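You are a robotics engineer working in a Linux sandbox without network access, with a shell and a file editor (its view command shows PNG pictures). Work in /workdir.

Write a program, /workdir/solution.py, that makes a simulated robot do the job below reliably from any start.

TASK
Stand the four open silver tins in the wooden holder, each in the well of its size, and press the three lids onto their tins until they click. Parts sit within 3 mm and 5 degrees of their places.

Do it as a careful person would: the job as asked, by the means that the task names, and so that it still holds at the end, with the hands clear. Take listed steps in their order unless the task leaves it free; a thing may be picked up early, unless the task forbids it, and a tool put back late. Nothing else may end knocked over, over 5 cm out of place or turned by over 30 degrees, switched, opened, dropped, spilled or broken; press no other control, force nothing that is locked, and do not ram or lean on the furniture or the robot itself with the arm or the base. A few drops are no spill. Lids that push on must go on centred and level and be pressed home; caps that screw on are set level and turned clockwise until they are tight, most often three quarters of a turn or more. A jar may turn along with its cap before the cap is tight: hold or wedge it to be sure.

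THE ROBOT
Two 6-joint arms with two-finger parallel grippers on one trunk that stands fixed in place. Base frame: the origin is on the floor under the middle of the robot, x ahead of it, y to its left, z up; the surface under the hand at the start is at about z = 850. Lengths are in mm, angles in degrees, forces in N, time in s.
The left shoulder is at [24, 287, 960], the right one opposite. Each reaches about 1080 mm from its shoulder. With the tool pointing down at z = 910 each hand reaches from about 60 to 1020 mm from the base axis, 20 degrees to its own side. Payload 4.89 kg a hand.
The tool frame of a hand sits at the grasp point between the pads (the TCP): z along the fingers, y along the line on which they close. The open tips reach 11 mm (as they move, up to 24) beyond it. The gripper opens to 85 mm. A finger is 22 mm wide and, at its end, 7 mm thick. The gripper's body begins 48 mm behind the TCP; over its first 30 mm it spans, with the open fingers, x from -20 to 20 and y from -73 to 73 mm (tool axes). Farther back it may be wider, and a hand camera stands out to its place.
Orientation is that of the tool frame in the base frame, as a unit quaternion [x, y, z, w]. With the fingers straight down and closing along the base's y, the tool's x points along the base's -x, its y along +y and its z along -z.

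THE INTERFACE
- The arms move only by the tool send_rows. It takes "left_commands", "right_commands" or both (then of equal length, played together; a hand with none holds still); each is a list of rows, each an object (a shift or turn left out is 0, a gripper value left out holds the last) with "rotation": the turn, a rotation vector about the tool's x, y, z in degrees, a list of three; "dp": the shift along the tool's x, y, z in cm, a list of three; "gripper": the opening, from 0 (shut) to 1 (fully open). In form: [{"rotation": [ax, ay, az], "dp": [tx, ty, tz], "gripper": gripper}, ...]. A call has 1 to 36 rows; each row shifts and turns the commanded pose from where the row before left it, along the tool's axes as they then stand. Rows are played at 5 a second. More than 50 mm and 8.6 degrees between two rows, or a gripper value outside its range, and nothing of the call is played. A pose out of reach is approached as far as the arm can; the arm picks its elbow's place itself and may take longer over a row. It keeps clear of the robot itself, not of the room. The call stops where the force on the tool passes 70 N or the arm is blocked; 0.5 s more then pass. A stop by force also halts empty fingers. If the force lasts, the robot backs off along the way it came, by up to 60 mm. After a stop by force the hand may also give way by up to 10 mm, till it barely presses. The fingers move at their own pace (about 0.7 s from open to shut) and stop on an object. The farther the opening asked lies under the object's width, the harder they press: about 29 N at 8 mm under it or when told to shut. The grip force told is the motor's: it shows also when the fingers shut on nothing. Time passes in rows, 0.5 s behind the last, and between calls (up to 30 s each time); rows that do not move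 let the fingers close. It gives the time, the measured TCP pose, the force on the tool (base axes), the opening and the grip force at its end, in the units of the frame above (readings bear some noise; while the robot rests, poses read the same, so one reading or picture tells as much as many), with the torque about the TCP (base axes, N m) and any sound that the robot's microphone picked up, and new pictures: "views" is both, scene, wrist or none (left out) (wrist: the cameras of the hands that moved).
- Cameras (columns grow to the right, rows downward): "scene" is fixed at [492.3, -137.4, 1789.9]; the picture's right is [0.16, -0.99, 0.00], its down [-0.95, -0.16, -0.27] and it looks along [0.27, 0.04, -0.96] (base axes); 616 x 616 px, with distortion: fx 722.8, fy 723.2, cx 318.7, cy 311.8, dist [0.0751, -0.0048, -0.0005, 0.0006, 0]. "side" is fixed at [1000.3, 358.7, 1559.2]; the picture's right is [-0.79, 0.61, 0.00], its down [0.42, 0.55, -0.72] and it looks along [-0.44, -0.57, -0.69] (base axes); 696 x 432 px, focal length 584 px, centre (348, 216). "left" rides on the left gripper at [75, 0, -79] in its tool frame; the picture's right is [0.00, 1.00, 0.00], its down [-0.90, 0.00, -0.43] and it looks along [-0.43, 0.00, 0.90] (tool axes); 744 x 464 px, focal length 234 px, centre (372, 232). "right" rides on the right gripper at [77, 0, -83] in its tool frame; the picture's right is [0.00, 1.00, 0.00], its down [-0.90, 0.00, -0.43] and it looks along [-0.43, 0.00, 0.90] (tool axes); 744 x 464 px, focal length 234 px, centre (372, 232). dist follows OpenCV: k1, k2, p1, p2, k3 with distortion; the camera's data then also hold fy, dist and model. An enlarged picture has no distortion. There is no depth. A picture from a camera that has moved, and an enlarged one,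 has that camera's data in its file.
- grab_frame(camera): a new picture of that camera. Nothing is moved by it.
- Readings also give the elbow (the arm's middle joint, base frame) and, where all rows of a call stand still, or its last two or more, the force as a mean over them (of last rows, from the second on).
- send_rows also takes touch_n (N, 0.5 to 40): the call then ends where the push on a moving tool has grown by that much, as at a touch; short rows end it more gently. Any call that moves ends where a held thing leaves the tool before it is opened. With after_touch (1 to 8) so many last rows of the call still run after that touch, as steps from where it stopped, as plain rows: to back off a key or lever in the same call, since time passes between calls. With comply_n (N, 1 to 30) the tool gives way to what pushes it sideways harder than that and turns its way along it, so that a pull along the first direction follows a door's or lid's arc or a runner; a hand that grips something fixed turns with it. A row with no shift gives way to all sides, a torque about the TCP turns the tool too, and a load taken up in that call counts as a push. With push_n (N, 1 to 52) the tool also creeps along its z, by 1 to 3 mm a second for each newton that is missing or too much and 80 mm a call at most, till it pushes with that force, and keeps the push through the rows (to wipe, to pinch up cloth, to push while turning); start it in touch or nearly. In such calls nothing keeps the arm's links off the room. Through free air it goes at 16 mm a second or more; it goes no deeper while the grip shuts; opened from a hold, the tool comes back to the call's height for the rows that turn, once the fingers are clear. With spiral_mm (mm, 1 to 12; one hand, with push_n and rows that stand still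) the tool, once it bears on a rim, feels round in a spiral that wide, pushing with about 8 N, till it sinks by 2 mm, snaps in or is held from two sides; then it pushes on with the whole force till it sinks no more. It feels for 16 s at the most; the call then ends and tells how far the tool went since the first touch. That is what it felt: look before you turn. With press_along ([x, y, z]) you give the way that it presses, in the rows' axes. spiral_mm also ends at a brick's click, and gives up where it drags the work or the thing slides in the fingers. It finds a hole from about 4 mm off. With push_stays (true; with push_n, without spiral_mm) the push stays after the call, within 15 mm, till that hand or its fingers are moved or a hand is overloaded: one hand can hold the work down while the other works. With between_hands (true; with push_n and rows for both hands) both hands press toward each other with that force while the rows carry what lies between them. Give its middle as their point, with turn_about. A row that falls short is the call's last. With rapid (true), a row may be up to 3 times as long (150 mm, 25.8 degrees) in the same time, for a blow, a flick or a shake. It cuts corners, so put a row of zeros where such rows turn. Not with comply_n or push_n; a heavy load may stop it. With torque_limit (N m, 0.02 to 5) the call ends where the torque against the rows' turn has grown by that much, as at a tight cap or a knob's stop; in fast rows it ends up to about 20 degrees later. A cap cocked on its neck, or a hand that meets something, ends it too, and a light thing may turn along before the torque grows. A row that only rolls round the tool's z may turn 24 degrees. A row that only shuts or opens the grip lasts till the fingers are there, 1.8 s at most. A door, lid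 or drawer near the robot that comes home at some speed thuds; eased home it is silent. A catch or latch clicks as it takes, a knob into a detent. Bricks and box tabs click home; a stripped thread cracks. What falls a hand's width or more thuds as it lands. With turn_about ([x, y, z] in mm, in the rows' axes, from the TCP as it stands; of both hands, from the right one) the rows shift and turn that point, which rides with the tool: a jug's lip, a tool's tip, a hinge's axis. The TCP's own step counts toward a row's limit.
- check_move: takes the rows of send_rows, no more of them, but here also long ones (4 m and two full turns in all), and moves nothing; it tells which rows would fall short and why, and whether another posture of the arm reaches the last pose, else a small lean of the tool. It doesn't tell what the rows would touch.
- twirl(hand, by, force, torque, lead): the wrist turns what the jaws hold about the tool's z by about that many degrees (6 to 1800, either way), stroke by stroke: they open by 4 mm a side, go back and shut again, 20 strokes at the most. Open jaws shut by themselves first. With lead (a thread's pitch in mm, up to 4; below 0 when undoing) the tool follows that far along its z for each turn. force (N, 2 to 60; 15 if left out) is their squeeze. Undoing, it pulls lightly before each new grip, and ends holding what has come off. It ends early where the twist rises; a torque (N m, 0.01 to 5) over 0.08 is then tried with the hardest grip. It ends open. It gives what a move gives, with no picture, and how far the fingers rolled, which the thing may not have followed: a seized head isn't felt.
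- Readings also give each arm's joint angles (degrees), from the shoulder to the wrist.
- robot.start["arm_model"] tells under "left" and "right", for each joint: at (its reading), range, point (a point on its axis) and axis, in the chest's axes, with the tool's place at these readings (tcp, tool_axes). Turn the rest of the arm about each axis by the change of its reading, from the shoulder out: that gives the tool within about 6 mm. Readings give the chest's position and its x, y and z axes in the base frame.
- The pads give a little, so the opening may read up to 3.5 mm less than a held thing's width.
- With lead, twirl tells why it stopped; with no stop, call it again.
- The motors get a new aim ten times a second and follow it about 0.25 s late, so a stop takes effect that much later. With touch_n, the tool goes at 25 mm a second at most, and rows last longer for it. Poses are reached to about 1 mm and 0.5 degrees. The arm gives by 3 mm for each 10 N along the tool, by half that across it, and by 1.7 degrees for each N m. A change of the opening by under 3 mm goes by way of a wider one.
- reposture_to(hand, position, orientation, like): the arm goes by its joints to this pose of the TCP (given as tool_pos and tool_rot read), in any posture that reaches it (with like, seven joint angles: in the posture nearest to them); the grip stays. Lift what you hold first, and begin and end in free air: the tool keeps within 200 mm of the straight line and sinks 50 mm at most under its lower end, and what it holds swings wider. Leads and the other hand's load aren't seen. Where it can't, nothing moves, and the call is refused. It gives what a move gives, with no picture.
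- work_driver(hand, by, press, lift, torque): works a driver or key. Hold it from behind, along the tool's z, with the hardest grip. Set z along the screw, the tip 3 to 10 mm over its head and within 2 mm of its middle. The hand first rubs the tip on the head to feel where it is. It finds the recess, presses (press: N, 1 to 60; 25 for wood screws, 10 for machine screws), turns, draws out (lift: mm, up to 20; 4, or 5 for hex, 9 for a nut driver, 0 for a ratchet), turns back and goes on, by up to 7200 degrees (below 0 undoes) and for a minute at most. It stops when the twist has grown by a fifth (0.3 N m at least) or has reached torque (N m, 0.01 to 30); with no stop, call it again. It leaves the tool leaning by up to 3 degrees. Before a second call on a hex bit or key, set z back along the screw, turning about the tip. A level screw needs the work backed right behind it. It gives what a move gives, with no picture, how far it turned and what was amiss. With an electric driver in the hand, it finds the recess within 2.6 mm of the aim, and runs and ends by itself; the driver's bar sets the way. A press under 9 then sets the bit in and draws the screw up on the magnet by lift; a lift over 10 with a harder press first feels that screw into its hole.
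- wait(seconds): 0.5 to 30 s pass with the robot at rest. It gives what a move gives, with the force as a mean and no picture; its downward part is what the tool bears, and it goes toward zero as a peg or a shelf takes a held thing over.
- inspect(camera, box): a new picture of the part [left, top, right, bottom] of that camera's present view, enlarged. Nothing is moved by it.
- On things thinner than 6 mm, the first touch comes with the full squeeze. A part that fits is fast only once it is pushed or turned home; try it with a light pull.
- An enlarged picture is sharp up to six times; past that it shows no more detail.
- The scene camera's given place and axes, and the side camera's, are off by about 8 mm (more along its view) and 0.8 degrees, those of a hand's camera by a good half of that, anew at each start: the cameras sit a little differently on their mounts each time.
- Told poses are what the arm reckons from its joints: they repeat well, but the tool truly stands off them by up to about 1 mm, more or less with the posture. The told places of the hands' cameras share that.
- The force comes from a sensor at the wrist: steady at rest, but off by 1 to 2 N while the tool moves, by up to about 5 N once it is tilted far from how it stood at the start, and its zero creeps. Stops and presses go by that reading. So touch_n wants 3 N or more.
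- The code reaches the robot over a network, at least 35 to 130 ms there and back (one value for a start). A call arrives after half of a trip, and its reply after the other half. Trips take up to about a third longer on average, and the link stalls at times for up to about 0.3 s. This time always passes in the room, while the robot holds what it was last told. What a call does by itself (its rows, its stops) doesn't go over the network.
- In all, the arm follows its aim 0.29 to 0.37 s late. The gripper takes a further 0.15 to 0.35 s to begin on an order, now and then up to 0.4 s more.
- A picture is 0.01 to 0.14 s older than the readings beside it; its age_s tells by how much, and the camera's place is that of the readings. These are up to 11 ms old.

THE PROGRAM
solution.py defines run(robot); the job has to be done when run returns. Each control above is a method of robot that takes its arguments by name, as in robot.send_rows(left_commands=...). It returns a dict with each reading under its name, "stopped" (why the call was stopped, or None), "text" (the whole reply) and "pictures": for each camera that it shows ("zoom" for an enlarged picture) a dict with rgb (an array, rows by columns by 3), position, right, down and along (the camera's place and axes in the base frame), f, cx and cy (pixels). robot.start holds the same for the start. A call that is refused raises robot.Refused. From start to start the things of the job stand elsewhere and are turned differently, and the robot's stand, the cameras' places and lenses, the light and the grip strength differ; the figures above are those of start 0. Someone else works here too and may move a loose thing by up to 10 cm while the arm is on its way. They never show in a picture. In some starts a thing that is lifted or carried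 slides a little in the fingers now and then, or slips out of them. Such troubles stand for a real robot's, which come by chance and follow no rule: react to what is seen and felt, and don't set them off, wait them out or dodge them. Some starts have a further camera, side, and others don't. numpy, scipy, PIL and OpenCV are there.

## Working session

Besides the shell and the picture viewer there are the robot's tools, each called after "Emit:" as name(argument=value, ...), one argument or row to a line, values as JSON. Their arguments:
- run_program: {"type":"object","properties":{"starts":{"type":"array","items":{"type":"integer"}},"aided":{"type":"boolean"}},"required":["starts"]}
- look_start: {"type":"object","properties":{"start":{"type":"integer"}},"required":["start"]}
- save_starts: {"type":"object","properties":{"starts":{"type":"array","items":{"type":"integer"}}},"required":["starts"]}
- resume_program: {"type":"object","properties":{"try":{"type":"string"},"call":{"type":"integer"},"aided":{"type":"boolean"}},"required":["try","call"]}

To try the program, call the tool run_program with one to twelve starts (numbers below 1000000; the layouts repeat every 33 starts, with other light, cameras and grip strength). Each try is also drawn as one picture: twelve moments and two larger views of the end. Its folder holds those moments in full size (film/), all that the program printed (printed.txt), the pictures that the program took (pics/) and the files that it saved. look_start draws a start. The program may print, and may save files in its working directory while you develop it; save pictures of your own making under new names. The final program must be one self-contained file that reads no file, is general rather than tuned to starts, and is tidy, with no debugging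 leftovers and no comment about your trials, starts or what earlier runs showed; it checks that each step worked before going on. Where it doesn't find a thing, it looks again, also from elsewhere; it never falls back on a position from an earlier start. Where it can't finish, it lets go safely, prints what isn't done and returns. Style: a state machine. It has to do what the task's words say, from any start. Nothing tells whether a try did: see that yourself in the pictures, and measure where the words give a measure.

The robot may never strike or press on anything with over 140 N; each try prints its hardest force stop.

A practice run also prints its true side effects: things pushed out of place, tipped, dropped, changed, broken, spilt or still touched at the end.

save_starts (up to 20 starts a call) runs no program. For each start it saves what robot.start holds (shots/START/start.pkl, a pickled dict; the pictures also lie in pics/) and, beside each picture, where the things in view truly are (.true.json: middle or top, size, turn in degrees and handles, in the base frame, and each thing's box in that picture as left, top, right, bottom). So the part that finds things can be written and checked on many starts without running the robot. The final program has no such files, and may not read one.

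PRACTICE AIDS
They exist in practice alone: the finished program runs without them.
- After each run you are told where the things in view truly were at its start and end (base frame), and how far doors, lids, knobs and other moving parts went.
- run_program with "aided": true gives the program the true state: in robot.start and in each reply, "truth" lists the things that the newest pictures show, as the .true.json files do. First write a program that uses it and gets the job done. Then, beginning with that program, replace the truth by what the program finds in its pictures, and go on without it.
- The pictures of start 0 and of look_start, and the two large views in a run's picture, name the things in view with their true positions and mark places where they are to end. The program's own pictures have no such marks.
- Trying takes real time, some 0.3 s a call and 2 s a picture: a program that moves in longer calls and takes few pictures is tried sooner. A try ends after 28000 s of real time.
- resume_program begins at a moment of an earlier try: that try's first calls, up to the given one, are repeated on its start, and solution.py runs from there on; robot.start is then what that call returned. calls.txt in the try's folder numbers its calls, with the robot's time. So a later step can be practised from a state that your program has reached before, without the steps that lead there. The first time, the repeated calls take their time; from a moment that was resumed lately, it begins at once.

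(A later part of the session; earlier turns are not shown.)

```bash
cd /workdir && cat solution.py | sed -n 520,1050p
```

```text
    grid = Grid(place[:2] - 90, place[:2] + 90, 1.0)
    shares = [silver_share(view, grid, place[2]) for view in views]
    maps = [np.clip(np.minimum(share, (2.6 - share) / 0.6), 0.0, 1.0) for share in shares]
    for (view, silver), other in product(zip(views, maps), others):
        silver[grid.mask(view.onto(other.outline(1.5), place[2]))] = np.nan

    def likeness(centres, axes):
        points, normals, areas, opening = surface(kind, centres, axes)
        total = -10 * np.maximum(0.0, TABLE_Z - 1 - points[..., 2].min(1)) ** 2
        for view, silver in zip(views, maps):
            sight = unit(points - view.origin)
            facing = np.maximum(0.0, -np.sum(sight * normals, -1))
            skyward = np.clip((sight[..., 2] + 2 * facing * normals[..., 2] + 0.3) / 0.5, 0, 1)
            expected = np.maximum(0.25 + 0.7 * skyward, 0.7 * opening)
            seen = silver[grid.cells(view.onto(points, place[2]))]
            total += np.nansum(areas * facing * expected * (2 * seen - expected), axis=1)
        return total

    random = np.random.default_rng(1)
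    centres, axes = place + random.normal(0, 4, (1500, 3)), unit(random.normal(size=(1500, 3)))
    for spread in (1.0, 0.8, 0.6, 0.45, 0.3, 0.2, 0.15, 0.1):
        best = np.argsort(-likeness(centres, axes))[:50].repeat(10)
        centres = centres[best] + random.normal(0, 2.5 * spread, (500, 3))
        axes = unit(axes[best] + random.normal(0, 0.2 * spread, (500, 3))) * random.choice([1, 1, 1, -1], (500, 1))
    scores = likeness(centres, axes)
    part, explicable, hidden = Part(kind, centres[scores.argmax()], axes[scores.argmax()]), 0.0, []
    for view, silver in zip(views, maps):
        around = np.linalg.norm(grid.points(place[2]) - view.onto(part.centre, place[2]), axis=-1) < kind.radius + 20
        explicable += np.nansum(silver[around & (silver > 0.5)] ** 2) * unit(view.origin - place)[2]
        hidden.append(np.isnan(silver[grid.mask(view.onto(part.outline(), place[2]))]).mean())
    explicable = max(explicable, 0.5 * kind.radius * kind.height * len(views))      # a faint patch is no part
    part.misfit = max(0.0, 1 - scores.max() / explicable) + np.mean(hidden) + 0.5 * clash(part.outline(-3.0), others)
    return max(part, replace(part, axis=-part.axis), key=lambda way: opening_shade(views, way))


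def holder_outline(view, holder):
    """Points on the holder's silhouette, with their outward directions. A side in sight ends at the table."""
    along = np.linspace(-0.85, 0.85, 18)[:, None] * HOLDER_HALF
    points, outward = [], []
    for side in range(4):
        normal, tangent = heading(holder.yaw + 90 * side), heading(holder.yaw + 90 * side + 90)
        middle = holder.centre + normal * HOLDER_HALF
        if (view.origin - middle) @ normal > 0:
            middle[2] = TABLE_Z
        points.append(middle + along * tangent)
        outward.append(np.tile(normal, (len(along), 1)))
    return np.vstack(points), np.vstack(outward)


def well_contrast(views, holder):
    """How well the wells' rims show where this pose of the holder has them."""
    outward, contrast = circle(UP, 48), []
    for size, tin in TINS.items():
        radii = tin.radius + WELL_PLAY + np.linspace(-2.5, 2.5, 6)
        points = holder.well(size) + outward[:, None] * radii[None, :, None]
        contrast += [np.ptp(view.sample(view.light, points), axis=1) for view in views]
    return float(np.nanmean(contrast))


def orange_squares(views):
    """The squares of the holder's size that are more orange than the table, by one measure or another."""
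    tints = np.array([view.sample(view.tint, WORK_AREA.points(HOLDER_Z)) for view in views])
    for limit in (-0.13, -0.08, -0.19, -0.03, -0.25):
        mask = cv2.morphologyEx((tints < limit).all(0).astype(np.uint8), cv2.MORPH_CLOSE, disc_kernel(3))
        mask = cv2.morphologyEx(mask, cv2.MORPH_OPEN, disc_kernel(5))
        for contour in cv2.findContours(mask, cv2.RETR_EXTERNAL, cv2.CHAIN_APPROX_NONE)[0]:
            (column, row), sides, angle = cv2.minAreaRect(contour)
            if np.abs(np.array(sides) * WORK_AREA.step - 2 * HOLDER_HALF).max() < 14:
                yield Holder(np.array([*(WORK_AREA.low + np.array([row, column]) * WORK_AREA.step), HOLDER_Z]), -angle)


def find_holder(views):
    return next(filter(None, (fit_holder(views, square, (8.0, 3.0)) for square in orange_squares(views))), None)


def fit_holder(views, holder, spans):
    """Refine the holder's pose on its silhouette against the table, and turn it by quarters till the wells
    match; None if they don't. What the views leave open stays as given."""
    for span in spans:
        found, outward, in_sight = [], [], 0
        for view in views:
            points, normals = holder_outline(view, holder)
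            edge, seen, good = view.edges(-view.tint, points, normals, span, 0.012)
            found.append(edge[good])
            outward.append(normals[good])
            in_sight += seen.sum()
        found, outward = np.vstack(found), np.vstack(outward)

        def misses(change):
            normals = outward @ turn(UP, change[2]).T
            return np.append(np.sum((found - holder.centre - [*change[:2], 0.0]) * normals, axis=1) - HOLDER_HALF,
                             0.3 * change)

        fit = least_squares(misses, np.zeros(3), loss="cauchy", f_scale=0.2 + 0.1 * span)
        holder = Holder(holder.centre + [*fit.x[:2], 0.0], holder.yaw + fit.x[2])
    if np.sum(np.abs(fit.fun[:-3]) < 1.5) < max(16, 0.5 * in_sight):
        return None
    turns = [replace(holder, yaw=wrap(holder.yaw + 90 * k)) for k in range(4)]
    contrasts = np.array([well_contrast(views, turned) for turned in turns])
    return turns[contrasts.argmax()] if contrasts.max() > max(0.2, 1.3 * np.sort(contrasts)[-2]) else None


def find_bowls(views):
    """The middles of the glass bowls, found by the thin dark line of their rims."""
    points = WORK_AREA.points(BOWL_Z)
    size = int(BOWL_RADIUS / WORK_AREA.step) + 2
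    offsets = np.hypot(*np.mgrid[-size:size + 1, -size:size + 1]) * WORK_AREA.step
    ring = (np.abs(offsets - BOWL_RADIUS) < WORK_AREA.step / 2).astype(np.float32)
    lines, seen = [], []
    for view in views:
        light = view.sample(view.light, points)
        dark = cv2.morphologyEx(np.nan_to_num(light).astype(np.float32), cv2.MORPH_BLACKHAT, disc_kernel(5))
        lines.append(cv2.dilate(((dark > 0.25) & np.isfinite(light)).astype(np.float32), disc_kernel(3)))
        seen.append(np.isfinite(light).astype(np.float32))
    hits, in_sight = (cv2.filter2D(np.mean(maps, axis=0), -1, ring / ring.sum()) for maps in (lines, seen))
    share, bowls = hits / np.maximum(in_sight, 0.4), []
    while share.max() > 0.75:
        bowls.append(points[np.unravel_index(share.argmax(), share.shape)])
        share[np.linalg.norm(points - bowls[-1], axis=-1) < 1.5 * BOWL_RADIUS] = 0
    return bowls


def ground_heights(views, bodies):
    """A height map of what lies about besides these bodies: bare table, flat things such as the board,
    and the red magnet. It is NaN where no view shows it."""
    def wherever_seen(tests, samples):
        return ((tests | np.isnan(samples)).all(0) & ~np.isnan(samples).all(0)).astype(np.uint8)

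    knobs = np.array([view.sample(view.tint, WORK_AREA.points(MAGNET_Z - 8)) for view in views])
    red = cv2.morphologyEx(wherever_seen(knobs < -0.6, knobs), cv2.MORPH_OPEN, disc_kernel(5))
    red = cv2.dilate(red, disc_kernel(7))
    views = deepcopy(views)
    for body, view in product(bodies, views):
        view.hide(body.outline(4.0))
    tints = np.array([view.sample(view.tint, WORK_AREA.points(BOARD_Z)) for view in views])
    lights = np.array([view.sample(view.light, WORK_AREA.points(BOARD_Z)) for view in views])
    covered = cv2.medianBlur(wherever_seen((np.abs(tints) > 0.1) | (lights < np.nanmedian(lights) - 0.9), tints), 3)
    return np.select([red > 0, np.isnan(tints + knobs).all(0), covered > 0], [MAGNET_Z, np.nan, BOARD_Z], TABLE_Z)


def study_part(views, kinds, place, others):
    """Which part lies at a place, and how; None if it is of none of these kinds. In doubt it is of the first."""
    parts = [fit(views, kind, place, others) for fit in (fit_leaning, fit_tipped) for kind in kinds]
    part = min(parts, key=lambda part: part.misfit - 0.06 * (part.kind == kinds[0]))
    return part if part.misfit < ASKEW_MISFIT and not is_black(views, part) else None


# ---------------------------------------------------------------------------------------------
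# The arms
# ---------------------------------------------------------------------------------------------

FULL_OPENING = 85.0
PAD_HALF = 11.0
ARM_SPAN, WRIST_OFFSET, WRIST_LINK, HAND_LENGTH = 806.0, 127.0, 100.0, 242.0
CAMERA_AT = np.array([76.7, 0.0, -83.0])
CAMERA_AXES = np.array([[0.0, 1.0, 0.0], [-0.9031, 0.0, -0.4295], [-0.4295, 0.0, 0.9031]]).T

# Edges of one fully open finger in the tool frame: two ends, and the direction off the finger.
FINGER_EDGES = np.array([[[9.3, 44.0, 10.1], [9.3, 48.5, 10.1], [0, 0, 1]],
                         [[-11.6, 43.2, 5.0], [-11.6, 43.2, -22.0], [0, -1, 0]],
                         [[6.0, 43.2, 11.75], [-6.0, 43.2, 11.75], [0, -1, 0]],
                         [[11.0, 49.56, 6.5], [11.0, 49.56, 2.0], [0, 1, 0]]])


class Setback(Exception):
    """A step didn't go as planned."""


@dataclass(frozen=True)
class Pose:
    """A hand's pose. At yaw 0 the camera is on the robot's side; a positive lean points the fingers away from it."""
    position: np.ndarray
    yaw: float = 0.0
    lean: float = 0.0

    @cached_property
    def rotation(self):
        return turn(UP, self.yaw) @ turn([0, 1, 0], -self.lean) @ np.diag([-1.0, 1.0, -1.0])

    def place(self, points):
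        return self.position + points @ self.rotation.T

    def shifted(self, shift):
        return replace(self, position=self.position + shift)

    def raised(self, height):
        return self.shifted(UP * height)

    def toward(self, other, share):
        return Pose(self.position + (other.position - self.position) * share,
                    self.yaw + (other.yaw - self.yaw) * share, self.lean + (other.lean - self.lean) * share)

    def bringing(self, point, target):
        """The pose, turned like this one, that has a point of the tool frame at the target."""
        return replace(self, position=target - self.rotation @ point)


def tip_depth(opening):
    """How far the fingertips reach beyond the TCP."""
    return float(np.interp(opening, [0, 15, 28, 36, 45, 57, 70, 85], [24.1, 24.6, 24.1, 23.2, 22, 19.8, 16.4, 11]))


def finger_blocks(opening, tip):
    """Pads, their backings and the linkages, as blocks of points in the tool frame."""
    for side in (1, -1):
        inner = side * opening / 2
        yield lattice(np.linspace(-PAD_HALF, PAD_HALF, 5), inner + side * np.array([0, 3.5, 7]), [tip, tip - 35])
        yield lattice([-9, 0, 9], inner + side * np.array([7, 14]), [tip - 8, tip - 20, tip - 35])
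        yield lattice([-20, 0, 20], inner + side * np.array([5, 18, 31]), [tip - 35, -48])


def hand_points(opening, tip):
    """Points on the outside of the whole hand, in the tool frame."""
    body = lattice([-20, 0, 20], np.linspace(-60, 60, 9), [-48, -65])
    wrist = lattice([-42, 0, 42], np.linspace(-45, 45, 7), [-80, -110, -140])
    camera = CAMERA_AT + lattice([-24, -8, 8, 24], [-24, 0, 24], [4, -26]) @ CAMERA_AXES.T
    return np.vstack([*finger_blocks(opening, tip), body, wrist, camera])


def fingertip_pixels(grey):
    """The ends of the two dark fingers that reach up into the picture from its sides."""
    dark = cv2.morphologyEx((grey < 0.62 * np.median(grey[:150])).astype(np.uint8), cv2.MORPH_OPEN, np.ones((9, 9)))
    labels, (height, width), tips = cv2.connectedComponents(dark)[1], grey.shape, []
    for columns in (np.arange(width // 3), width - 1 - np.arange(width // 3)):
        at_border = np.bincount(labels[height // 3:height * 3 // 4, columns[:width // 8]].ravel(), minlength=2)
        finger = labels[:, columns] == 1 + at_border[1:].argmax()
        wide = np.flatnonzero(finger.sum(1) > 20)
        if not len(wide):
            raise Setback("the fingers don't show in the picture")
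        tips.append([columns[finger[wide[0]:wide[0] + 3].any(0)].mean(), wide[0]])
    return np.array(tips)


def calibrate_camera(picture):
    """The camera's true place and axes in the tool frame, from a picture of the open fingers over the table;
    and the table's tint and light."""
    view = View(picture, CAMERA_AT, CAMERA_AXES)
    grey = np.exp(view.light) - 8.0
    edges = np.concatenate([FINGER_EDGES * [1, -1, 1], FINGER_EDGES])
    tips = fingertip_pixels(grey)

    def mount(change):
        view.origin = CAMERA_AT + change[:3]
        view.axes = CAMERA_AXES @ Rotation.from_rotvec(np.radians(change[3:])).as_matrix()

    def tip_misses(shift):
        mount(np.append(shift, np.zeros(3)))
        return (view.pixels(edges[[0, 4], :2].mean(1)) - tips).ravel()

    def edge_misses(change, traces):
        mount(change)
        misses = [change[3:] / 0.45]
        for (first, last), trace in zip(view.pixels(edges[:, :2]), traces):
            misses.append((trace - first) @ unit((last - first)[::-1] * [1, -1]) / 0.6)
        return np.concatenate(misses)

    change = np.append(least_squares(tip_misses, np.zeros(3)).x, np.zeros(3))
    for span in (2.5, 1.2):
        mount(change)
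        traces = []
        for first, last, outward in edges:
            found, _, good = view.edges(-grey, np.linspace(first, last, 16), np.tile(outward, (16, 1)), span, 10.0)
            traces.append(view.pixels(found[good]))
        fit = least_squares(edge_misses, change, args=(traces,), loss="soft_l1")
        change = fit.x
    if len(fit.fun) < 70 or np.median(np.abs(fit.fun)) > 1.5 or np.linalg.norm(change[:3]) > 35:
        raise Setback("the fingers' edges don't fit")
    mount(change)
    return view.origin, view.axes, float(np.median(view.tint[:150])), float(np.median(view.light[:150]))


class Arm:
    """One arm with its hand and camera. Moves are reckoned from the measured pose."""

    def __init__(self, robot, name):
        self.robot, self.name = robot, name
        self.side = 1 if name == "left" else -1
        self.base = np.add(robot.start["chest position"], robot.start["arm_model"][name]["point"][0])
        self.parking = Pose(np.array([420.0, self.side * 430.0, TABLE_Z + 250]))
        self.lens = robot.start["pictures"][name]
        self.camera_at, self.camera_axes, self.table_tint, self.table_light = CAMERA_AT, CAMERA_AXES, None, None
        self.held = None            # the part in the fingers, in the tool frame
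        self.clicked = False
        self.read(robot.start)

    def read(self, reply):
        self.position = np.array(reply[f"{self.name}_tool_pos"], float)
        self.rotation = Rotation.from_quat(reply[f"{self.name}_tool_rot"]).as_matrix()
        self.width = float(reply[f"{self.name}_width"])
        self.clicked |= "snap" in str(reply.get("heard"))

    @property
    def pose(self):
        yaw, fingers = wrap(bearing(self.rotation[:, 1]) - 90), self.rotation[:, 2]
        return Pose(self.position, yaw, math.degrees(math.atan2(fingers @ heading(yaw), -fingers[2])))

    @property
    def load(self):
        return self.held.moved(self.rotation, self.position)

    def above(self, pose):
        return self.position[2] - pose.position[2]

    def azimuth(self, point):
        """The direction in which the arm stretches when its wrist is over a point."""
        span = max(flat_distance(point, self.base), WRIST_OFFSET)
        return bearing(point - self.base) + self.side * math.degrees(math.asin(WRIST_OFFSET / span))

    def stretch(self, pose):
        """How far a pose puts the wrist's first joint from the shoulder."""
        wrist = pose.place(-UP * HAND_LENGTH)
        azimuth = self.azimuth(wrist)
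        joint = wrist - WRIST_LINK * unit(np.cross(pose.rotation[:, 2], heading(azimuth + 90))) - self.base
        return math.hypot(joint @ heading(azimuth), joint[2])

    def reaches(self, pose):
        """Whether the arm can take a pose, well away from where the other hand is parked."""
        twist = pose.yaw - self.azimuth(pose.place(-UP * HAND_LENGTH))
        room = flat_distance(pose.position, self.parking.position * [1, -1, 1])
        return 250 < self.stretch(pose) < ARM_SPAN and abs(twist) < 150 and room > 280

    def send(self, rows, **settings):
        """Play rows; returns whether they were stopped early."""
        reply = self.robot.send_rows(**{f"{self.name}_commands": rows}, **settings)
        self.read(reply)
        if self.held and self.width < 2 * self.held.kind.radius - 5:
            self.held = None
            raise Setback("it slipped out of the fingers")
        return bool(reply["stopped"])

    def rows_to(self, target, step):
        start, position, rotation, rows = self.pose, self.position, self.rotation, []
        swing = math.hypot(target.yaw - start.yaw, target.lean - start.lean)
        count = min(34, math.ceil(max(np.linalg.norm(target.position - position) / step, swing / 7.5, 1)))
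        for k in range(count):
            pose = start.toward(target, (k + 1) / count)
            rows.append({"dp": (rotation.T @ (pose.position - position) / 10).tolist(),
                         "rotation": np.degrees(Rotation.from_matrix(rotation.T @ pose.rotation).as_rotvec()).tolist()})
            position, rotation = pose.position, pose.rotation
        return rows

    def move(self, target, step=45.0, opening=None):
        rows = self.rows_to(target, step) + [{"dp": [0, 0, 0]}] * 2
        if opening is not None:
            rows[0]["gripper"] = min(1.0, opening / FULL_OPENING)
        self.send(rows)
        askew = math.degrees(Rotation.from_matrix(self.rotation.T @ target.rotation).magnitude())
        if np.linalg.norm(self.position - target.position) > 12 or askew > 6:
            raise Setback(f"the {self.name} arm didn't get where it was sent")

    def lift(self, height, step=15.0):
        """Go straight up, as far as the arm can."""
        self.send(self.rows_to(self.pose.raised(height), step) + [{"dp": [0, 0, 0]}] * 2)

    def feel(self, target, step, force=4.0):
        """Move slowly, and stop at a touch; returns whether there was one."""
        return self.send(self.rows_to(target, step) + [{"dp": [0, 0, 0]}], touch_n=force)

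    def work_in(self):
        """Feel round for the opening below, and push the held part down into it."""
        self.send([{"dp": [0, 0, 0]}] * 3, push_n=8, spiral_mm=4, press_along=(self.rotation.T @ -UP).tolist())

    def grip(self, opening):
        self.held = None
        self.send([{"gripper": min(1.0, opening / FULL_OPENING)}] * 2)

    def take(self, part, grasp):
        """From above the grasp, feel down to it and shut the fingers on the part."""
        self.move(grasp.raised(2 * part.half_height + 8), step=15)
        self.feel(grasp, step=3)
        if self.above(grasp) > 2.0:
            raise Setback("the fingers met something on the way down")
        self.grip(0)
        if abs(self.width + 0.8 - 2 * part.kind.radius) > 2.0:
            raise Setback(f"the fingers hold something {self.width:.0f} mm wide")
        self.held = part.moved(self.rotation.T, -self.rotation.T @ self.position)
        self.held.centre[1] = 0.0

    def picture(self, point, half_width):
        """An enlarged picture around a point of the tool frame; the half width is in pixels."""
        size = np.array(self.lens["rgb"].shape[1::-1])
        local = (point - self.camera_at) @ self.camera_axes
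        half = np.clip(half_width, size[0] / 12, size[0] / 2) * size / size[0]
        middle = np.clip(size / 2 + self.lens["f"] * local[:2] / local[2], half, size - half)
        box = np.round([*(middle - half), *(middle + half)]).astype(int).tolist()
        return self.robot.inspect(camera=self.name, box=box)["pictures"]["zoom"]

    def calibrate(self):
        picture = self.picture(-8 * UP, 150)
        self.camera_at, self.camera_axes, self.table_tint, self.table_light = calibrate_camera(picture)

    def look(self, target, extent):
        """A view that shows this far to each side of the target, with the fingers blanked."""
        point = self.rotation.T @ (target - self.position)
        picture = self.picture(point, self.lens["f"] * extent / np.linalg.norm(point - self.camera_at))
        view = View(picture, self.position + self.rotation @ self.camera_at, self.rotation @ self.camera_axes,
                    self.table_tint, self.table_light)
        for block in finger_blocks(self.width, tip_depth(self.width) + 0.5):
            view.hide(self.position + (block * [1.1, 1.0, 1.0]) @ self.rotation.T)
        return view

    def look_past_load(self, target, extent, margin):
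        """A view in which the held part is blanked too, with this margin."""
        view = self.look(target, extent)
        view.hide(self.load.outline(margin))
        return view

    def rim_patterns(self, shifts, tilts):
        """Picture the held part. For each tilt and shift that it may have undergone in the fingers,
        give the pattern of edges across where its rim would then be."""
        held, patterns = self.held, []
        view = self.look(self.load.top, held.kind.radius + 25)
        layer = 4 * view.tint if held.kind.is_lid else view.light
        radii = held.kind.radius + np.linspace(-4.5, 0.5, 15)
        band = held.top - held.centre + circle(held.axis, 60)[:, None] * radii[None, :, None]
        for tilt in tilts:
            points = held.centre + np.array(shifts)[:, None, None] + band @ turn([0, 1, 0], tilt).T
            slopes = np.diff(view.sample(layer, self.position + points @ self.rotation.T), axis=-1)
            patterns.append(np.tanh(np.nan_to_num(slopes) / 0.15).reshape(len(shifts), -1))
        return unit(np.array(patterns) + 1e-9)


# ---------------------------------------------------------------------------------------------
# What is known of the table, and planning on it
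# ---------------------------------------------------------------------------------------------

SURE_MISFIT = 2.5           # a sighting that fits a level part worse than this may be another part
DOUBTFUL_MISFIT = 6.0       # one that fits worse than this may lean, so it is studied before it is taken
UNKNOWN_MISFIT = 12.0       # one that fits worse than this isn't taken for a part
TRAVEL_Z = BOWL_Z + 8.0     # nothing travels lower than this
HOVER = 45.0
FREE_TABLE = np.array([560.0, 0.0, TABLE_Z])
YAWS = np.arange(-110.0, 111.0, 10.0)


@dataclass
class Sighting:
    """Something silver, and the parts that it could be. It has none if it isn't a level disc."""
    place: np.ndarray
    options: list = field(default_factory=list)
    views: list = field(default_factory=list)
    fits: dict = field(default_factory=dict)

    def fitted(self, fit, kind, others):
        """The part of a kind that explains it best, by one of the ways to fit a part that isn't level."""
        if (fit, kind) not in self.fits:
            self.fits[fit, kind] = fit(self.views, kind, self.place, others)
        return self.fits[fit, kind]

    def as_kind(self, kind):
        return min((part for part in self.options if part.kind == kind), key=lambda part: part.misfit, default=None)


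class Obstacles:
    """A height map, widened by several margins."""
    WEIGHTS = {2: 30.0, 4: 6.0, 8: 2.0, 14: 0.5}

    def __init__(self, heights):
        self.heights = heights.astype(np.float32)
        self.widened = {margin: cv2.dilate(self.heights, disc_kernel(int(2 * margin / WORK_AREA.step) + 1))
                        for margin in self.WEIGHTS}

    def crowding(self, points):
        """A cost for coming near to things; infinite for running deep into one."""
        cells = WORK_AREA.cells(points)
        if (self.heights[cells] - points[:, 2]).max() > 11:
            return math.inf
        return sum(weight * math.sqrt(np.clip(self.widened[margin][cells] + 1 - points[:, 2], 0, 4).sum() / 8)
                   for margin, weight in self.WEIGHTS.items())

    def shortfall(self, points):
        """How much higher the points have to be to travel safely."""
        return float((np.maximum(self.widened[14][WORK_AREA.cells(points)] + 10, TRAVEL_Z) - points[:, 2]).max())

    def free_spot(self):
        room = cv2.distanceTransform((self.heights <= TABLE_Z).astype(np.uint8), cv2.DIST_L2, 5) * WORK_AREA.step
        points = WORK_AREA.points(TABLE_Z)
        worth = np.minimum(room, 100) - 0.3 * np.linalg.norm(points - FREE_TABLE, axis=-1)
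        worth[points[..., 0] < FREE_TABLE[0] - 50] = -np.inf
        return points[np.unravel_index(worth.argmax(), worth.shape)]


class Scene:
    def __init__(self):
        self.holder, self.bowls, self.sightings = None, [], []
        self.ground = np.full(WORK_AREA.shape, np.nan)
        self.done = set()           # the kinds that are in place

    @property
    def placed(self):
        return [self.holder.home(kind) for kind in self.done]

    def update(self, views):
        """Replace what was known of the area that a pair of views shows."""
        def in_sight(place):
            return all(view.sees(place + circle(UP, 8) * 32).all() for view in views)

        self.holder = find_holder(views) or self.holder
        discs, others = silver_things(*views)
        fresh = [Sighting(disc.centre, list(level_parts(views, disc, self.holder)), views) for disc in discs]
        fresh += [Sighting(place, [], views) for place in others]
        kept = [old for old in self.sightings if not in_sight(old.place)]
        self.sightings = kept + [new for new in fresh if all(flat_distance(new.place, old.place) > 15 for old in kept)]
        bowls = find_bowls(views)
        self.bowls = bowls + [old for old in self.bowls if all(flat_distance(old, new) > 110 for new in bowls)]
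        heights = ground_heights(views, [self.body(sighting) for sighting in self.sightings])
        self.ground = np.where(np.isnan(heights), self.ground, heights)

    @staticmethod
    def body(sighting):
        guess = Part(TINS["small"], sighting.place)
        return min(sighting.options, key=lambda part: part.misfit, default=guess)

    def note(self, part):
        self.forget(part)
        self.sightings.append(Sighting(part.centre, [replace(part, misfit=0.0)]))

    def forget(self, part):
        self.sightings = [old for old in self.sightings if not part.covers(old.place)]

    def parts(self):
        """The likeliest way to share out the sightings among the tins and lids."""
        table = [[sighting.as_kind(kind) for sighting in self.sightings] for kind in KINDS]
        costs = np.array([[min(part.misfit if part else math.inf, UNKNOWN_MISFIT) for part in row] for row in table])
        return {KINDS[k]: table[k][s] for k, s in zip(*linear_sum_assignment(costs)) if costs[k, s] < UNKNOWN_MISFIT}

    def others(self, kind, place):
        """The parts that are known besides one that is sought at a place, where only a sure one counts."""
        loose = [part for part in self.parts().values() if part.kind not in {kind, *self.done}]
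        return self.placed + [part for part in loose if part.misfit < SURE_MISFIT or not part.covers(place)]
```

```bash
cd /workdir && cat solution.py | sed -n 1050,1580p
```

```text
    def leads(self, kind, last_seen, radius):
        """The places where a part may be: where it was recognised; then where it may lie tipped or,
        within a radius of the place where it was last seen, show its face in any other way."""
        parts, fits = self.parts(), []
        if kind in parts:
            yield parts[kind].centre
        sure = [part for part in parts.values() if part.misfit < SURE_MISFIT or part.kind in self.done]
        for sighting in self.sightings:
            taken_for = {part.kind for part in sure if flat_distance(sighting.place, part.centre) < 12}
            others = self.others(kind, sighting.place)
            if sighting.views and not taken_for:
                fits.append(sighting.fitted(fit_tipped, kind, others))
            if sighting.views and taken_for <= self.done and flat_distance(sighting.place, last_seen) < radius:
                fits.append(sighting.fitted(fit_leaning, kind, others))
        for part in sorted(fits, key=lambda part: part.misfit):
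            if part.misfit < 1.2 * ASKEW_MISFIT:
                yield part.centre

    def obstacles(self, without=None):
        """Everything that is known to stand about, but for one part. What hasn't been seen is tall."""
        gap, nearest = distance_transform_edt(np.isnan(self.ground), return_indices=True)
        heights = np.where(gap * WORK_AREA.step < 45, self.ground[tuple(nearest)], BOWL_Z)
        bodies = [bowl + circle(UP, 24) * (BOWL_RADIUS + 3) for bowl in self.bowls]
        bodies += [self.holder.corners(), *(part.outline() for part in self.placed)] if self.holder else []
        known = self.placed + ([without] if without else [])
        bodies += [self.body(sighting).outline() for sighting in self.sightings
                   if not any(part.covers(sighting.place) for part in known)]
        for body in bodies:
            heights = np.where(WORK_AREA.mask(body), np.maximum(heights, body[:, 2].max()), heights)
        return Obstacles(np.nan_to_num(heights, nan=BOWL_Z))


class Route(Enum):
    TO_GOAL = auto()
    TO_TABLE = auto()       # turned on the way, or brought where it is easier to take
    TO_OTHER_HAND = auto()  # turned over in the air


@dataclass
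class Plan:
    """How to take a part, where to bring it, and how to let go of it."""
    arm: Arm
    grasp: Pose
    release: Pose
    opening: float
    route: Route
    cost: float


def choose_hold(kind, tilt, stands):
    """Where the part's middle is to lie in the tool frame, and how long the pads' contact with it is then.

    The tilt is that of its axis against the fingers. Each stand is a lean of the hand with the height of the
    part's middle above the ground there, which the pads' corners have to clear."""
    middles = lattice(np.arange(-8, 8.5), [0], np.arange(-10, 12, 0.5))
    for lean, height in stands:
        up = Pose(UP, 0, lean).rotation.T @ UP
        middles = middles[height - middles @ up - PAD_HALF * abs(up[0]) >= 2.0]
    if not len(middles):
        return None, 0.0
    axis = np.array([math.sin(math.radians(tilt)), 0, -math.cos(math.radians(tilt))])
    line = middles[:, None] + np.linspace(-0.5, 0.5, 31)[:, None] * kind.height * axis
    contact = np.clip(np.minimum(PAD_HALF - np.abs(line[..., 0]), -line[..., 2]) / 4, 0, 1).mean(1) * kind.height
    best = (np.minimum(contact, 14) - 0.1 * np.abs(middles[:, 0]) + 0.05 * middles[:, 2]).argmax()
    return middles[best] + UP * tip_depth(2 * kind.radius), float(contact[best])


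def best_pose(arm, hold, centre, yaws, lean, hand, obstacles):
    """The yaw with the most room at which the arm can have its hold at this centre, with its cost."""
    choices = [(math.inf, None)]
    for yaw in yaws:
        pose = Pose(centre, yaw, lean).bringing(hold, centre)
        if arm.reaches(pose) and arm.reaches(pose.raised(HOVER)):
            choices.append((obstacles.crowding(pose.place(hand)) + 0.015 * abs(yaw - arm.azimuth(centre)), pose))
    return min(choices, key=lambda choice: choice[0])


def ways_to_move(part, is_on_free_table):
    """The ways to move a part: the route, its tilt in the hand's plane before and after, the hand's leans
    and yaws when taking it, and a cost."""
    if part.is_level:
        tilt, slight = (0.0 if part.axis[2] > 0 else 180.0), np.arange(0, 25, 2)
        route, leans = (Route.TO_OTHER_HAND, [-50]) if tilt else (Route.TO_GOAL, slight)
        yield route, tilt, tilt, leans, YAWS, 0.0
        if not is_on_free_table:
            yield Route.TO_TABLE, tilt, tilt, slight, YAWS, 35.0
        return
    for yaw in wrap(bearing(part.axis) + np.arange(0, 360, 15)):
        tilt = math.degrees(math.atan2(-part.axis @ heading(yaw), part.axis[2]))
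        askew = abs(part.axis @ heading(yaw + 90))
        for end, cost in (max(0.0, abs(tilt) - 90), 0.0), (90.0, 40.0), (180.0, 30.0):
            swing = tilt - math.copysign(end, tilt)
            leans = np.arange(max(-50, swing - 50), min(42, swing + 42) + 1, 6)
            if abs(yaw) <= 125 and askew < 0.24 and not 15 < end < 90:
                yield Route.TO_TABLE, tilt, tilt - swing, leans, [yaw], cost + 60 * askew


def plan_move(arms, part, goal, obstacles):
    """The best plan that brings a part to its goal or, failing that, into a better state for that."""
    kind, spot, plans = part.kind, obstacles.free_spot(), []
    opening = 2 * kind.radius + (10 if part.is_level else 16)
    hand = hand_points(opening, tip_depth(2 * kind.radius))
    in_well = abs(part.centre[2] - part.half_height - WELL_FLOOR_Z) < 1
    above_ground = part.centre[2] - HOLDER_Z if in_well else part.half_height
    for route, tilt, end_tilt, leans, yaws, cost in ways_to_move(part, flat_distance(part.centre, spot) < 70):
        resting, swing = Part(kind, spot, turn([0, 1, 0], end_tilt) @ UP).half_height, tilt - end_tilt
        end, above_end = (goal, goal[2] - HOLDER_Z) if route is Route.TO_GOAL else (spot + UP * resting, resting)
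        for lean in leans:
            hold, contact = choose_hold(kind, tilt - lean, [(lean, above_ground), (lean - swing, above_end)])
            leaning = (lean ** 2 + (lean - swing) ** 2) / (60 if part.is_level and lean > 0 else 600)
            for arm in arms if contact > 2.0 else []:
                grasp_cost, grasp = best_pose(arm, hold, part.centre, yaws, lean, hand, obstacles)
                release_cost, release = best_pose(arm, hold, end, YAWS, lean - swing, hand, obstacles)
                total = cost + grasp_cost + release_cost + leaning + max(0, 5 - contact)
                if total < math.inf:
                    plans.append(Plan(arm, grasp, release, opening, route, total))
    return min(plans, key=lambda plan: plan.cost, default=None)


def poses_along(corners):
    return [a.toward(b, share) for a, b in zip(corners, corners[1:]) for share in np.linspace(0.01, 0.99, 40)]


def way_to(arm, target):
    """The corners of a way to a pose, bent toward the shoulder as far as the arm's reach requires."""
    start, middle = arm.pose, arm.pose.toward(target, 0.5)
    inward = -heading(arm.azimuth(middle.position))
    ways = [[start, target]] + [[start, middle.shifted(inward * bend), target] for bend in (100, 200, 300)]
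    enough = max(ARM_SPAN, arm.stretch(start), arm.stretch(target)) + 2
    return min(ways, key=lambda way: max(enough, *map(arm.stretch, poses_along(way))))


def vantage(arm, target, point, swing=0.0):
    """The most upright pose that has a point of the tool frame at the target; None if the arm reaches none."""
    yaw = float(np.clip(arm.azimuth(target), -35, 35)) + swing
    poses = (Pose(target, yaw, lean).bringing(np.array(point), target) for lean in range(0, 40, 2))
    return next(filter(arm.reaches, poses), None)


# ---------------------------------------------------------------------------------------------
# The job
# ---------------------------------------------------------------------------------------------

SURVEY_PLACES = [(790, -190), (790, 130), (560, 0)]
SEARCH_PLACES = SURVEY_PLACES + [(480, -280), (690, -360), (900, -280), (900, 0), (900, 280), (690, 360), (480, 280)]
MOST_TRIES = 10             # for each part
MOST_SETBACKS = 40          # in all
STUCK = 4.5                 # a part that stays this far above its place hasn't found the opening


class State(Enum):
    CALIBRATE = auto()
    SURVEY = auto()
    CHOOSE = auto()
    LOCATE = auto()
    STUDY = auto()
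    SEARCH = auto()
    PICK = auto()
    TURN_OVER = auto()
    SET_DOWN = auto()
    SEAT = auto()
    CAP = auto()
    PRESS = auto()
    VERIFY = auto()
    INSPECT = auto()
    RECOVER = auto()
    FINISH = auto()
    DONE = auto()


class Job:
    """The state machine: each state is the method of its name, and returns the next state."""

    def __init__(self, robot):
        self.robot = robot
        self.arms = [Arm(robot, "right"), Arm(robot, "left")]
        self.arm = self.arms[0]             # the one at work; the other is parked
        self.scene = Scene()
        self.tries = Counter()
        self.kind = self.part = self.plan = None
        self.last_seen = dict.fromkeys(KINDS, FREE_TABLE)
        self.visited, self.unsearched = [], []      # places, in this try to find the part
        self.rim_pattern = None             # of the held part, as it looked when it was taken

    def run(self):
        state, setbacks = State.CALIBRATE, 0
        while state is not State.DONE:
            try:
                state = getattr(self, state.name.lower())()
            except (Setback, ValueError, self.robot.Refused) as setback:
                print(f"{state.name.lower()} ({self.kind or 'setting up'}): {setback}")
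                setbacks += 1
                state = {MOST_SETBACKS: State.FINISH, MOST_SETBACKS + 1: State.DONE}.get(setbacks, State.RECOVER)
        undone = ", ".join(str(kind) for kind in KINDS if kind not in self.scene.done)
        print(f"Not in place: {undone}." if undone else "All four tins stand in their wells, and the lids are on.")

    # States ----------------------------------------------------------------------------------

    def calibrate(self):
        for arm in self.arms:
            for y in (250, 130, 370, 190):
                arm.move(Pose(np.array([440.0, arm.side * y, TABLE_Z + 120])), opening=FULL_OPENING)
                with suppress(Setback):
                    arm.calibrate()
                    break
            arm.move(arm.parking)
        if any(arm.table_tint is None for arm in self.arms):
            print("A hand camera can't be calibrated.")
            return State.FINISH
        return State.SURVEY

    def survey(self):
        """Look over the table, and on till the holder has been seen."""
        earlier = self.scene.holder
        for count, place in enumerate(SEARCH_PLACES):
            if count < len(SURVEY_PLACES) or self.scene.holder is earlier:
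                self.scan(np.array([*place, BOARD_Z]), 240)
        if self.scene.holder is earlier:
            print("The holder can't be found.")
            return State.FINISH
        return State.CHOOSE

    def choose(self):
        """All tins come before the lids; a part that gave trouble waits till the others had their turn."""
        waiting = [kind for kind in KINDS if kind not in self.scene.done and self.tries[kind] < MOST_TRIES
                   and (not kind.is_lid or TINS[kind.size] in self.scene.done)]
        if not waiting:
            return State.INSPECT
        self.kind = min(waiting, key=lambda kind: (kind.is_lid, self.tries[kind] // 3))
        self.plan, self.visited, self.unsearched = None, [], [self.last_seen[self.kind][:2], *SEARCH_PLACES]
        self.tries[self.kind] += 1
        return State.LOCATE

    def locate(self):
        """Take a fresh, near look at the next place where the part may be."""
        unvisited = (lead for lead in self.leads() if all(flat_distance(lead, old) > 20 for old in self.visited))
        place = next(unvisited, None)
        if place is None:
            return State.SEARCH
        self.visited.append(place)
        self.scan(place, 140)
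        self.part = self.recognised_at(place)
        if self.part and self.is_home(self.part):
            return State.VERIFY
        if self.part:
            self.visited.append(self.part.centre)
            return State.STUDY if self.part.misfit > DOUBTFUL_MISFIT / self.tries[self.kind] else State.PICK
        near = [lead for lead in self.leads() if flat_distance(lead, place) < 25][:1]
        self.visited += near
        return State.STUDY if near or self.is_hard_to_find else State.LOCATE

    def study(self):
        """Look from several sides at the place just visited, where a part seems to lean or lie tipped."""
        place, views = self.visited[-1], []
        for pose in filter(None, (vantage(self.arm, place, 85 * UP, swing) for swing in (-65, 0, 65))):
            self.travel(pose, opening=FULL_OPENING)
            views.append(self.arm.look(place, 75))
        others = self.scene.others(self.kind, place)
        missing = [kind for kind in KINDS if kind not in {self.kind, *(other.kind for other in others)}]
        studied = study_part(views, [self.kind, *missing], place, others) if len(views) > 1 else None
        if studied:
            self.scene.note(studied)
        self.part = self.recognised_at(studied.centre if studied else place)
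        return State.PICK if self.part else State.LOCATE

    def search(self):
        if not self.unsearched:
            self.tries[self.kind] += MOST_TRIES // 2
            raise Setback("it can't be found")
        self.scan(np.array([*self.unsearched.pop(0), BOARD_Z]), 220)
        self.visited = [place for place in self.visited if not self.recognised_at(place)]   # worth another visit
        return State.LOCATE

    def pick(self):
        part, kind = self.part, self.kind
        self.last_seen[kind] = part.centre
        self.plan = plan = plan_move(self.arms, part, self.goal.centre, self.scene.obstacles(without=part))
        if not plan:
            raise Setback("no hand can get at it")
        arm, grasp = self.use(plan.arm), plan.grasp
        self.travel(grasp.raised(HOVER), opening=plan.opening)
        if part.is_level:
            seen = self.find_again(part, arm.look(part.centre + UP * part.half_height, kind.radius + 35))
            if seen.opens_upward != part.opens_upward:
                self.part = seen
                self.tries[kind] += 1
                return State.PICK if self.tries[kind] < MOST_TRIES else State.CHOOSE
            grasp, part = grasp.shifted(seen.centre - part.centre), seen
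        arm.take(part, grasp)
        self.scene.forget(part)
        if plan.route is not Route.TO_GOAL:
            return State.SET_DOWN if plan.route is Route.TO_TABLE else State.TURN_OVER
        self.rim_pattern = arm.rim_patterns([np.zeros(3)], [0.0])[0, 0]
        return State.CAP if kind.is_lid else State.SEAT

    def turn_over(self):
        """Swing the held part upright in the air, where the other hand takes it from above."""
        giver, taker = sorted(self.arms, key=lambda arm: arm is not self.arm)
        meeting = FREE_TABLE + [0, 150 * taker.side, 350]       # nearer to the giver, its wrist can't bend so far
        aside = Pose(meeting + [60, 300 * giver.side, -20], 38.0 * taker.side)
        grasp = Pose(meeting, -52.0 * taker.side).bringing(UP * (tip_depth(giver.width) - 3), meeting)
        self.travel(aside)
        try:
            giver.move(replace(aside, lean=self.plan.grasp.lean + 180).bringing(giver.held.centre, meeting), step=30)
            taker.lift(HOVER - taker.above(grasp), step=45)
            taker.move(grasp.raised(HOVER), opening=giver.width + 16)
            part = pinpoint(giver.load, taker.look(meeting, self.kind.radius + 35)) or giver.load
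            taker.take(part, grasp.shifted(part.centre - meeting))
            giver.grip(giver.width + 12)
            self.arm, self.plan.release = taker, replace(grasp, yaw=0.0)
        finally:
            if not taker.held:
                taker.grip(taker.width + 12)
            taker.lift(HOVER)
            giver.move(aside, step=30)
            idle = taker if self.arm is giver else giver
            idle.move(idle.parking)
        return State.SET_DOWN

    def set_down(self):
        """Put the held part on the free table, turned as planned, to take it anew from there."""
        arm, release = self.arm, self.plan.release
        load = arm.held.moved(release.rotation, release.position)
        release = release.bringing(arm.held.centre, self.scene.obstacles().free_spot() + UP * load.half_height)
        self.travel(release.raised(HOVER))
        arm.move(release.raised(10), step=15)
        if not arm.feel(release.raised(-14), step=1.5):
            raise Setback("the table isn't felt")
        self.let_go()
        return State.SURVEY if self.plan.route is Route.TO_GOAL else State.CHOOSE

    def seat(self):
        self.travel(self.plan.release.raised(HOVER))
        self.check_grip()
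        view = self.arm.look_past_load(self.scene.holder.centre, 190, 2.0)
        holder = fit_holder([view], self.scene.holder, (6.0, 2.5))
        if not holder:
            raise Setback("the holder isn't where it was")
        self.scene.holder = holder
        if self.insert(self.goal.centre, 8) > STUCK:
            raise Setback("it doesn't go into its well")
        self.let_go()
        return State.VERIFY

    def cap(self):
        arm, tin = self.arm, self.scene.holder.home(TINS[self.kind.size])
        self.travel(self.plan.release.raised(HOVER))
        self.check_grip()
        view = arm.look_past_load(self.goal.centre, tin.kind.radius + 35, 1.0)
        if view.sees(tin.top + circle(UP, 72) * tin.kind.radius).mean() < 0.5:
            arm.lift(15)        # from higher up, the lid hides less of the tin
            view = arm.look_past_load(self.goal.centre, tin.kind.radius + 35, 1.0)
        shift = self.find_again(tin, view).centre - tin.centre
        if self.insert(self.goal.centre + shift, 14) > STUCK and not arm.clicked:
            raise Setback("it doesn't go onto its tin")
        self.let_go()
        return State.VERIFY

    def press(self):
        """Press the middle of a lid that is on its tin with the shut fingertips."""
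        arm, over_lid = self.arm, self.part.top + UP * HOVER
        hover = vantage(arm, over_lid, [PAD_HALF, 0, tip_depth(0)])     # leaning, they press with their near edge
        if hover and not hover.lean:
            hover = hover.bringing(UP * tip_depth(0), over_lid)
        self.travel(hover, opening=0)
        pose = hover.raised(-HOVER)
        arm.move(pose.raised(8), step=15)
        arm.feel(pose.raised(-24), step=1, force=30)
        proud = arm.above(pose)
        arm.lift(HOVER)
        if abs(proud) > (3.0 if arm.clicked else 1.5):
            raise Setback("it isn't pressed home")
        self.scene.done.add(self.kind)
        return State.CHOOSE

    def verify(self):
        """See that the part stands level at its goal."""
        goal = self.goal
        self.travel(vantage(self.arm, goal.top, 70 * UP), opening=FULL_OPENING)
        self.part = self.find_again(goal, self.arm.look(goal.top, self.kind.radius + 35))
        self.scene.note(self.part)
        if not self.is_home(self.part):
            raise Setback("it isn't at its place")
        if self.kind.is_lid:
            return State.PRESS
        self.scene.done.add(self.kind)
        return State.CHOOSE

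    def inspect(self):
        """A last look at the holder; whatever is no longer in its place is taken up again."""
        self.scan(self.scene.holder.centre, 130)
        parts = self.scene.parts()
        uppermost = [kind for kind in self.scene.done if kind.is_lid or LIDS.get(kind.size) not in self.scene.done]
        astray = {kind for kind in uppermost if kind not in parts or not self.is_home(parts[kind])}
        self.scene.done -= astray
        return State.CHOOSE if astray else State.FINISH

    def recover(self):
        """Get clear after a setback; put down what is held, or else look where the part has got to."""
        arm = self.arm
        if not self.scene.holder:
            return State.CALIBRATE
        if arm.held:
            arm.lift(20, step=10)
            self.plan.release = replace(self.plan.release, yaw=0.0)
            return State.SET_DOWN
        self.rise(opening=max(arm.width + 8, 20))
        below = np.array([*arm.pose.place(UP * 20)[:2], BOARD_Z])
        if self.plan:
            self.last_seen[self.kind] = below
        self.scan(below, 200)
        return State.CHOOSE

    def finish(self):
        if self.arm.held:
            self.arm.feel(self.arm.pose.raised(TABLE_Z - self.arm.load.centre[2]), step=3)
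            self.let_go()
        self.rise()
        self.arm.move(self.arm.parking)
        return State.DONE

    # Helpers ---------------------------------------------------------------------------------

    @property
    def goal(self):
        return self.scene.holder.home(self.kind)

    @property
    def is_hard_to_find(self):
        """Once a whole search has failed, every hint of the part is worth a close look."""
        return self.tries[self.kind] > MOST_TRIES // 2

    def leads(self):
        return self.scene.leads(self.kind, self.last_seen[self.kind], math.inf if self.is_hard_to_find else 170)

    def recognised_at(self, place):
        """The part at work, if the scene has it near a place."""
        part = self.scene.parts().get(self.kind)
        return part if part and flat_distance(part.centre, place) < 40 else None

    def is_home(self, part):
        return part.tilt < 5 and np.linalg.norm(part.centre - self.scene.holder.home(part.kind).centre) < HOME_RANGE

    def nearest_arm(self, place):
        return min(self.arms, key=lambda arm: flat_distance(arm.base, place) - (60 if arm is self.arm else 0))

    def use(self, arm):
        if arm is not self.arm:
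            self.travel(self.arm.parking)
            self.arm = arm
        return arm

    def travel(self, target, opening=None):
        """Go to a pose, high enough over everything on the way."""
        if not target:
            raise Setback("the place is out of reach")
        arm, way, obstacles = self.arm, way_to(self.arm, target), self.scene.obstacles()
        width = max(arm.width, opening or 0)
        body = hand_points(width, tip_depth(min(arm.width, FULL_OPENING if opening is None else opening)))
        body = np.vstack([body, arm.held.outline()]) if arm.held else body
        level = max(pose.position[2] + obstacles.shortfall(pose.place(body)) for pose in poses_along(way))
        step = 30 if arm.held else 45
        if level > arm.position[2] + 1:
            arm.lift(level - arm.position[2], step=20)
        for corner in way[1:]:
            if corner is not target or level > target.position[2] + 3:
                arm.move(corner.raised(max(0.0, level - corner.position[2])), step, opening)
        arm.move(target, step, opening)

    def rise(self, opening=None):
        if self.arm.position[2] < TRAVEL_Z + 15:
            if opening:
                self.arm.grip(opening)
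            self.arm.lift(HOVER)

    def let_go(self):
        part = self.arm.load
        self.last_seen[part.kind] = part.centre
        self.scene.note(part)
        self.arm.grip(self.arm.width + 9)
        self.arm.lift(HOVER)

    def scan(self, place, distance):
        """Look at a place from two sides, and bring the scene up to date there."""
        arm, views = self.use(self.nearest_arm(place)), []
        for sideways in (-42, 42):
            self.travel(vantage(arm, place, [0, sideways, distance]), opening=FULL_OPENING)
            views.append(arm.look(place, 0.9 * (distance + 100)))
        self.scene.update(views)
        self.last_seen.update({kind: part.centre for kind, part in self.scene.parts().items()})

    @staticmethod
    def find_again(part, view):
        seen = pinpoint(part, view)
        if not seen:
            raise Setback(f"the {part.kind} isn't where it was expected")
        return seen

    def check_grip(self):
        """See whether the part has slid in the fingers since it was taken, and follow it if so."""
        steps, tilts = np.arange(-8, 8.5, 0.5), np.array([0.0, -6.0, 6.0, -12.0, 12.0])
        shifts = lattice(steps, [0], steps)
        likeness = self.arm.rim_patterns(shifts, tilts) @ self.rim_pattern
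        doubts = np.linalg.norm(shifts @ self.arm.rotation.T * [0.035, 0.035, 0.012], axis=1)     # it mostly sinks
        likeness -= doubts + 0.012 * np.abs(tilts)[:, None]
        tilt, shift = np.unravel_index(likeness.argmax(), likeness.shape)
        if tilts[tilt] or likeness.max() < 0.25:
            raise Setback("it has turned in the fingers")
        self.arm.held.centre += shifts[shift]

    def insert(self, centre, force):
        """Lower the held part till its middle is at this centre; returns by how much it stays above."""
        arm = self.arm
        home, arm.clicked = self.plan.release.bringing(arm.held.centre, centre), False
        arm.move(home.raised(16), step=15)
        arm.move(home.raised(12), step=2)
        arm.feel(home.raised(-4), step=1)
        if arm.above(home) > STUCK:         # a firmer push lets it slide in over the rounded edge
            arm.feel(arm.pose.raised(-12), step=1, force=9)
        if arm.above(home) > STUCK:
            arm.work_in()
        needs_push = arm.above(home) > 0.5 or (self.kind.is_lid and not arm.clicked)
        if needs_push and arm.above(home) < STUCK:
            arm.feel(arm.pose.raised(-10), step=1, force=force)
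        return arm.above(home)


def run(robot):
    Job(robot).run()
```

```bash
cd /workdir && python3 - <<'E'
import glob,cv2,numpy as np
ims=[]
for s in (168,173):
    ps=sorted(glob.glob(f'runs/038_start{s}/pics/*_zoom.png'))
    ims.append(np.hstack([cv2.imread(p) for p in ps[-2:]]))
cv2.imwrite('pics/b.png',np.vstack(ims))
E
```

```text
(no output)
```

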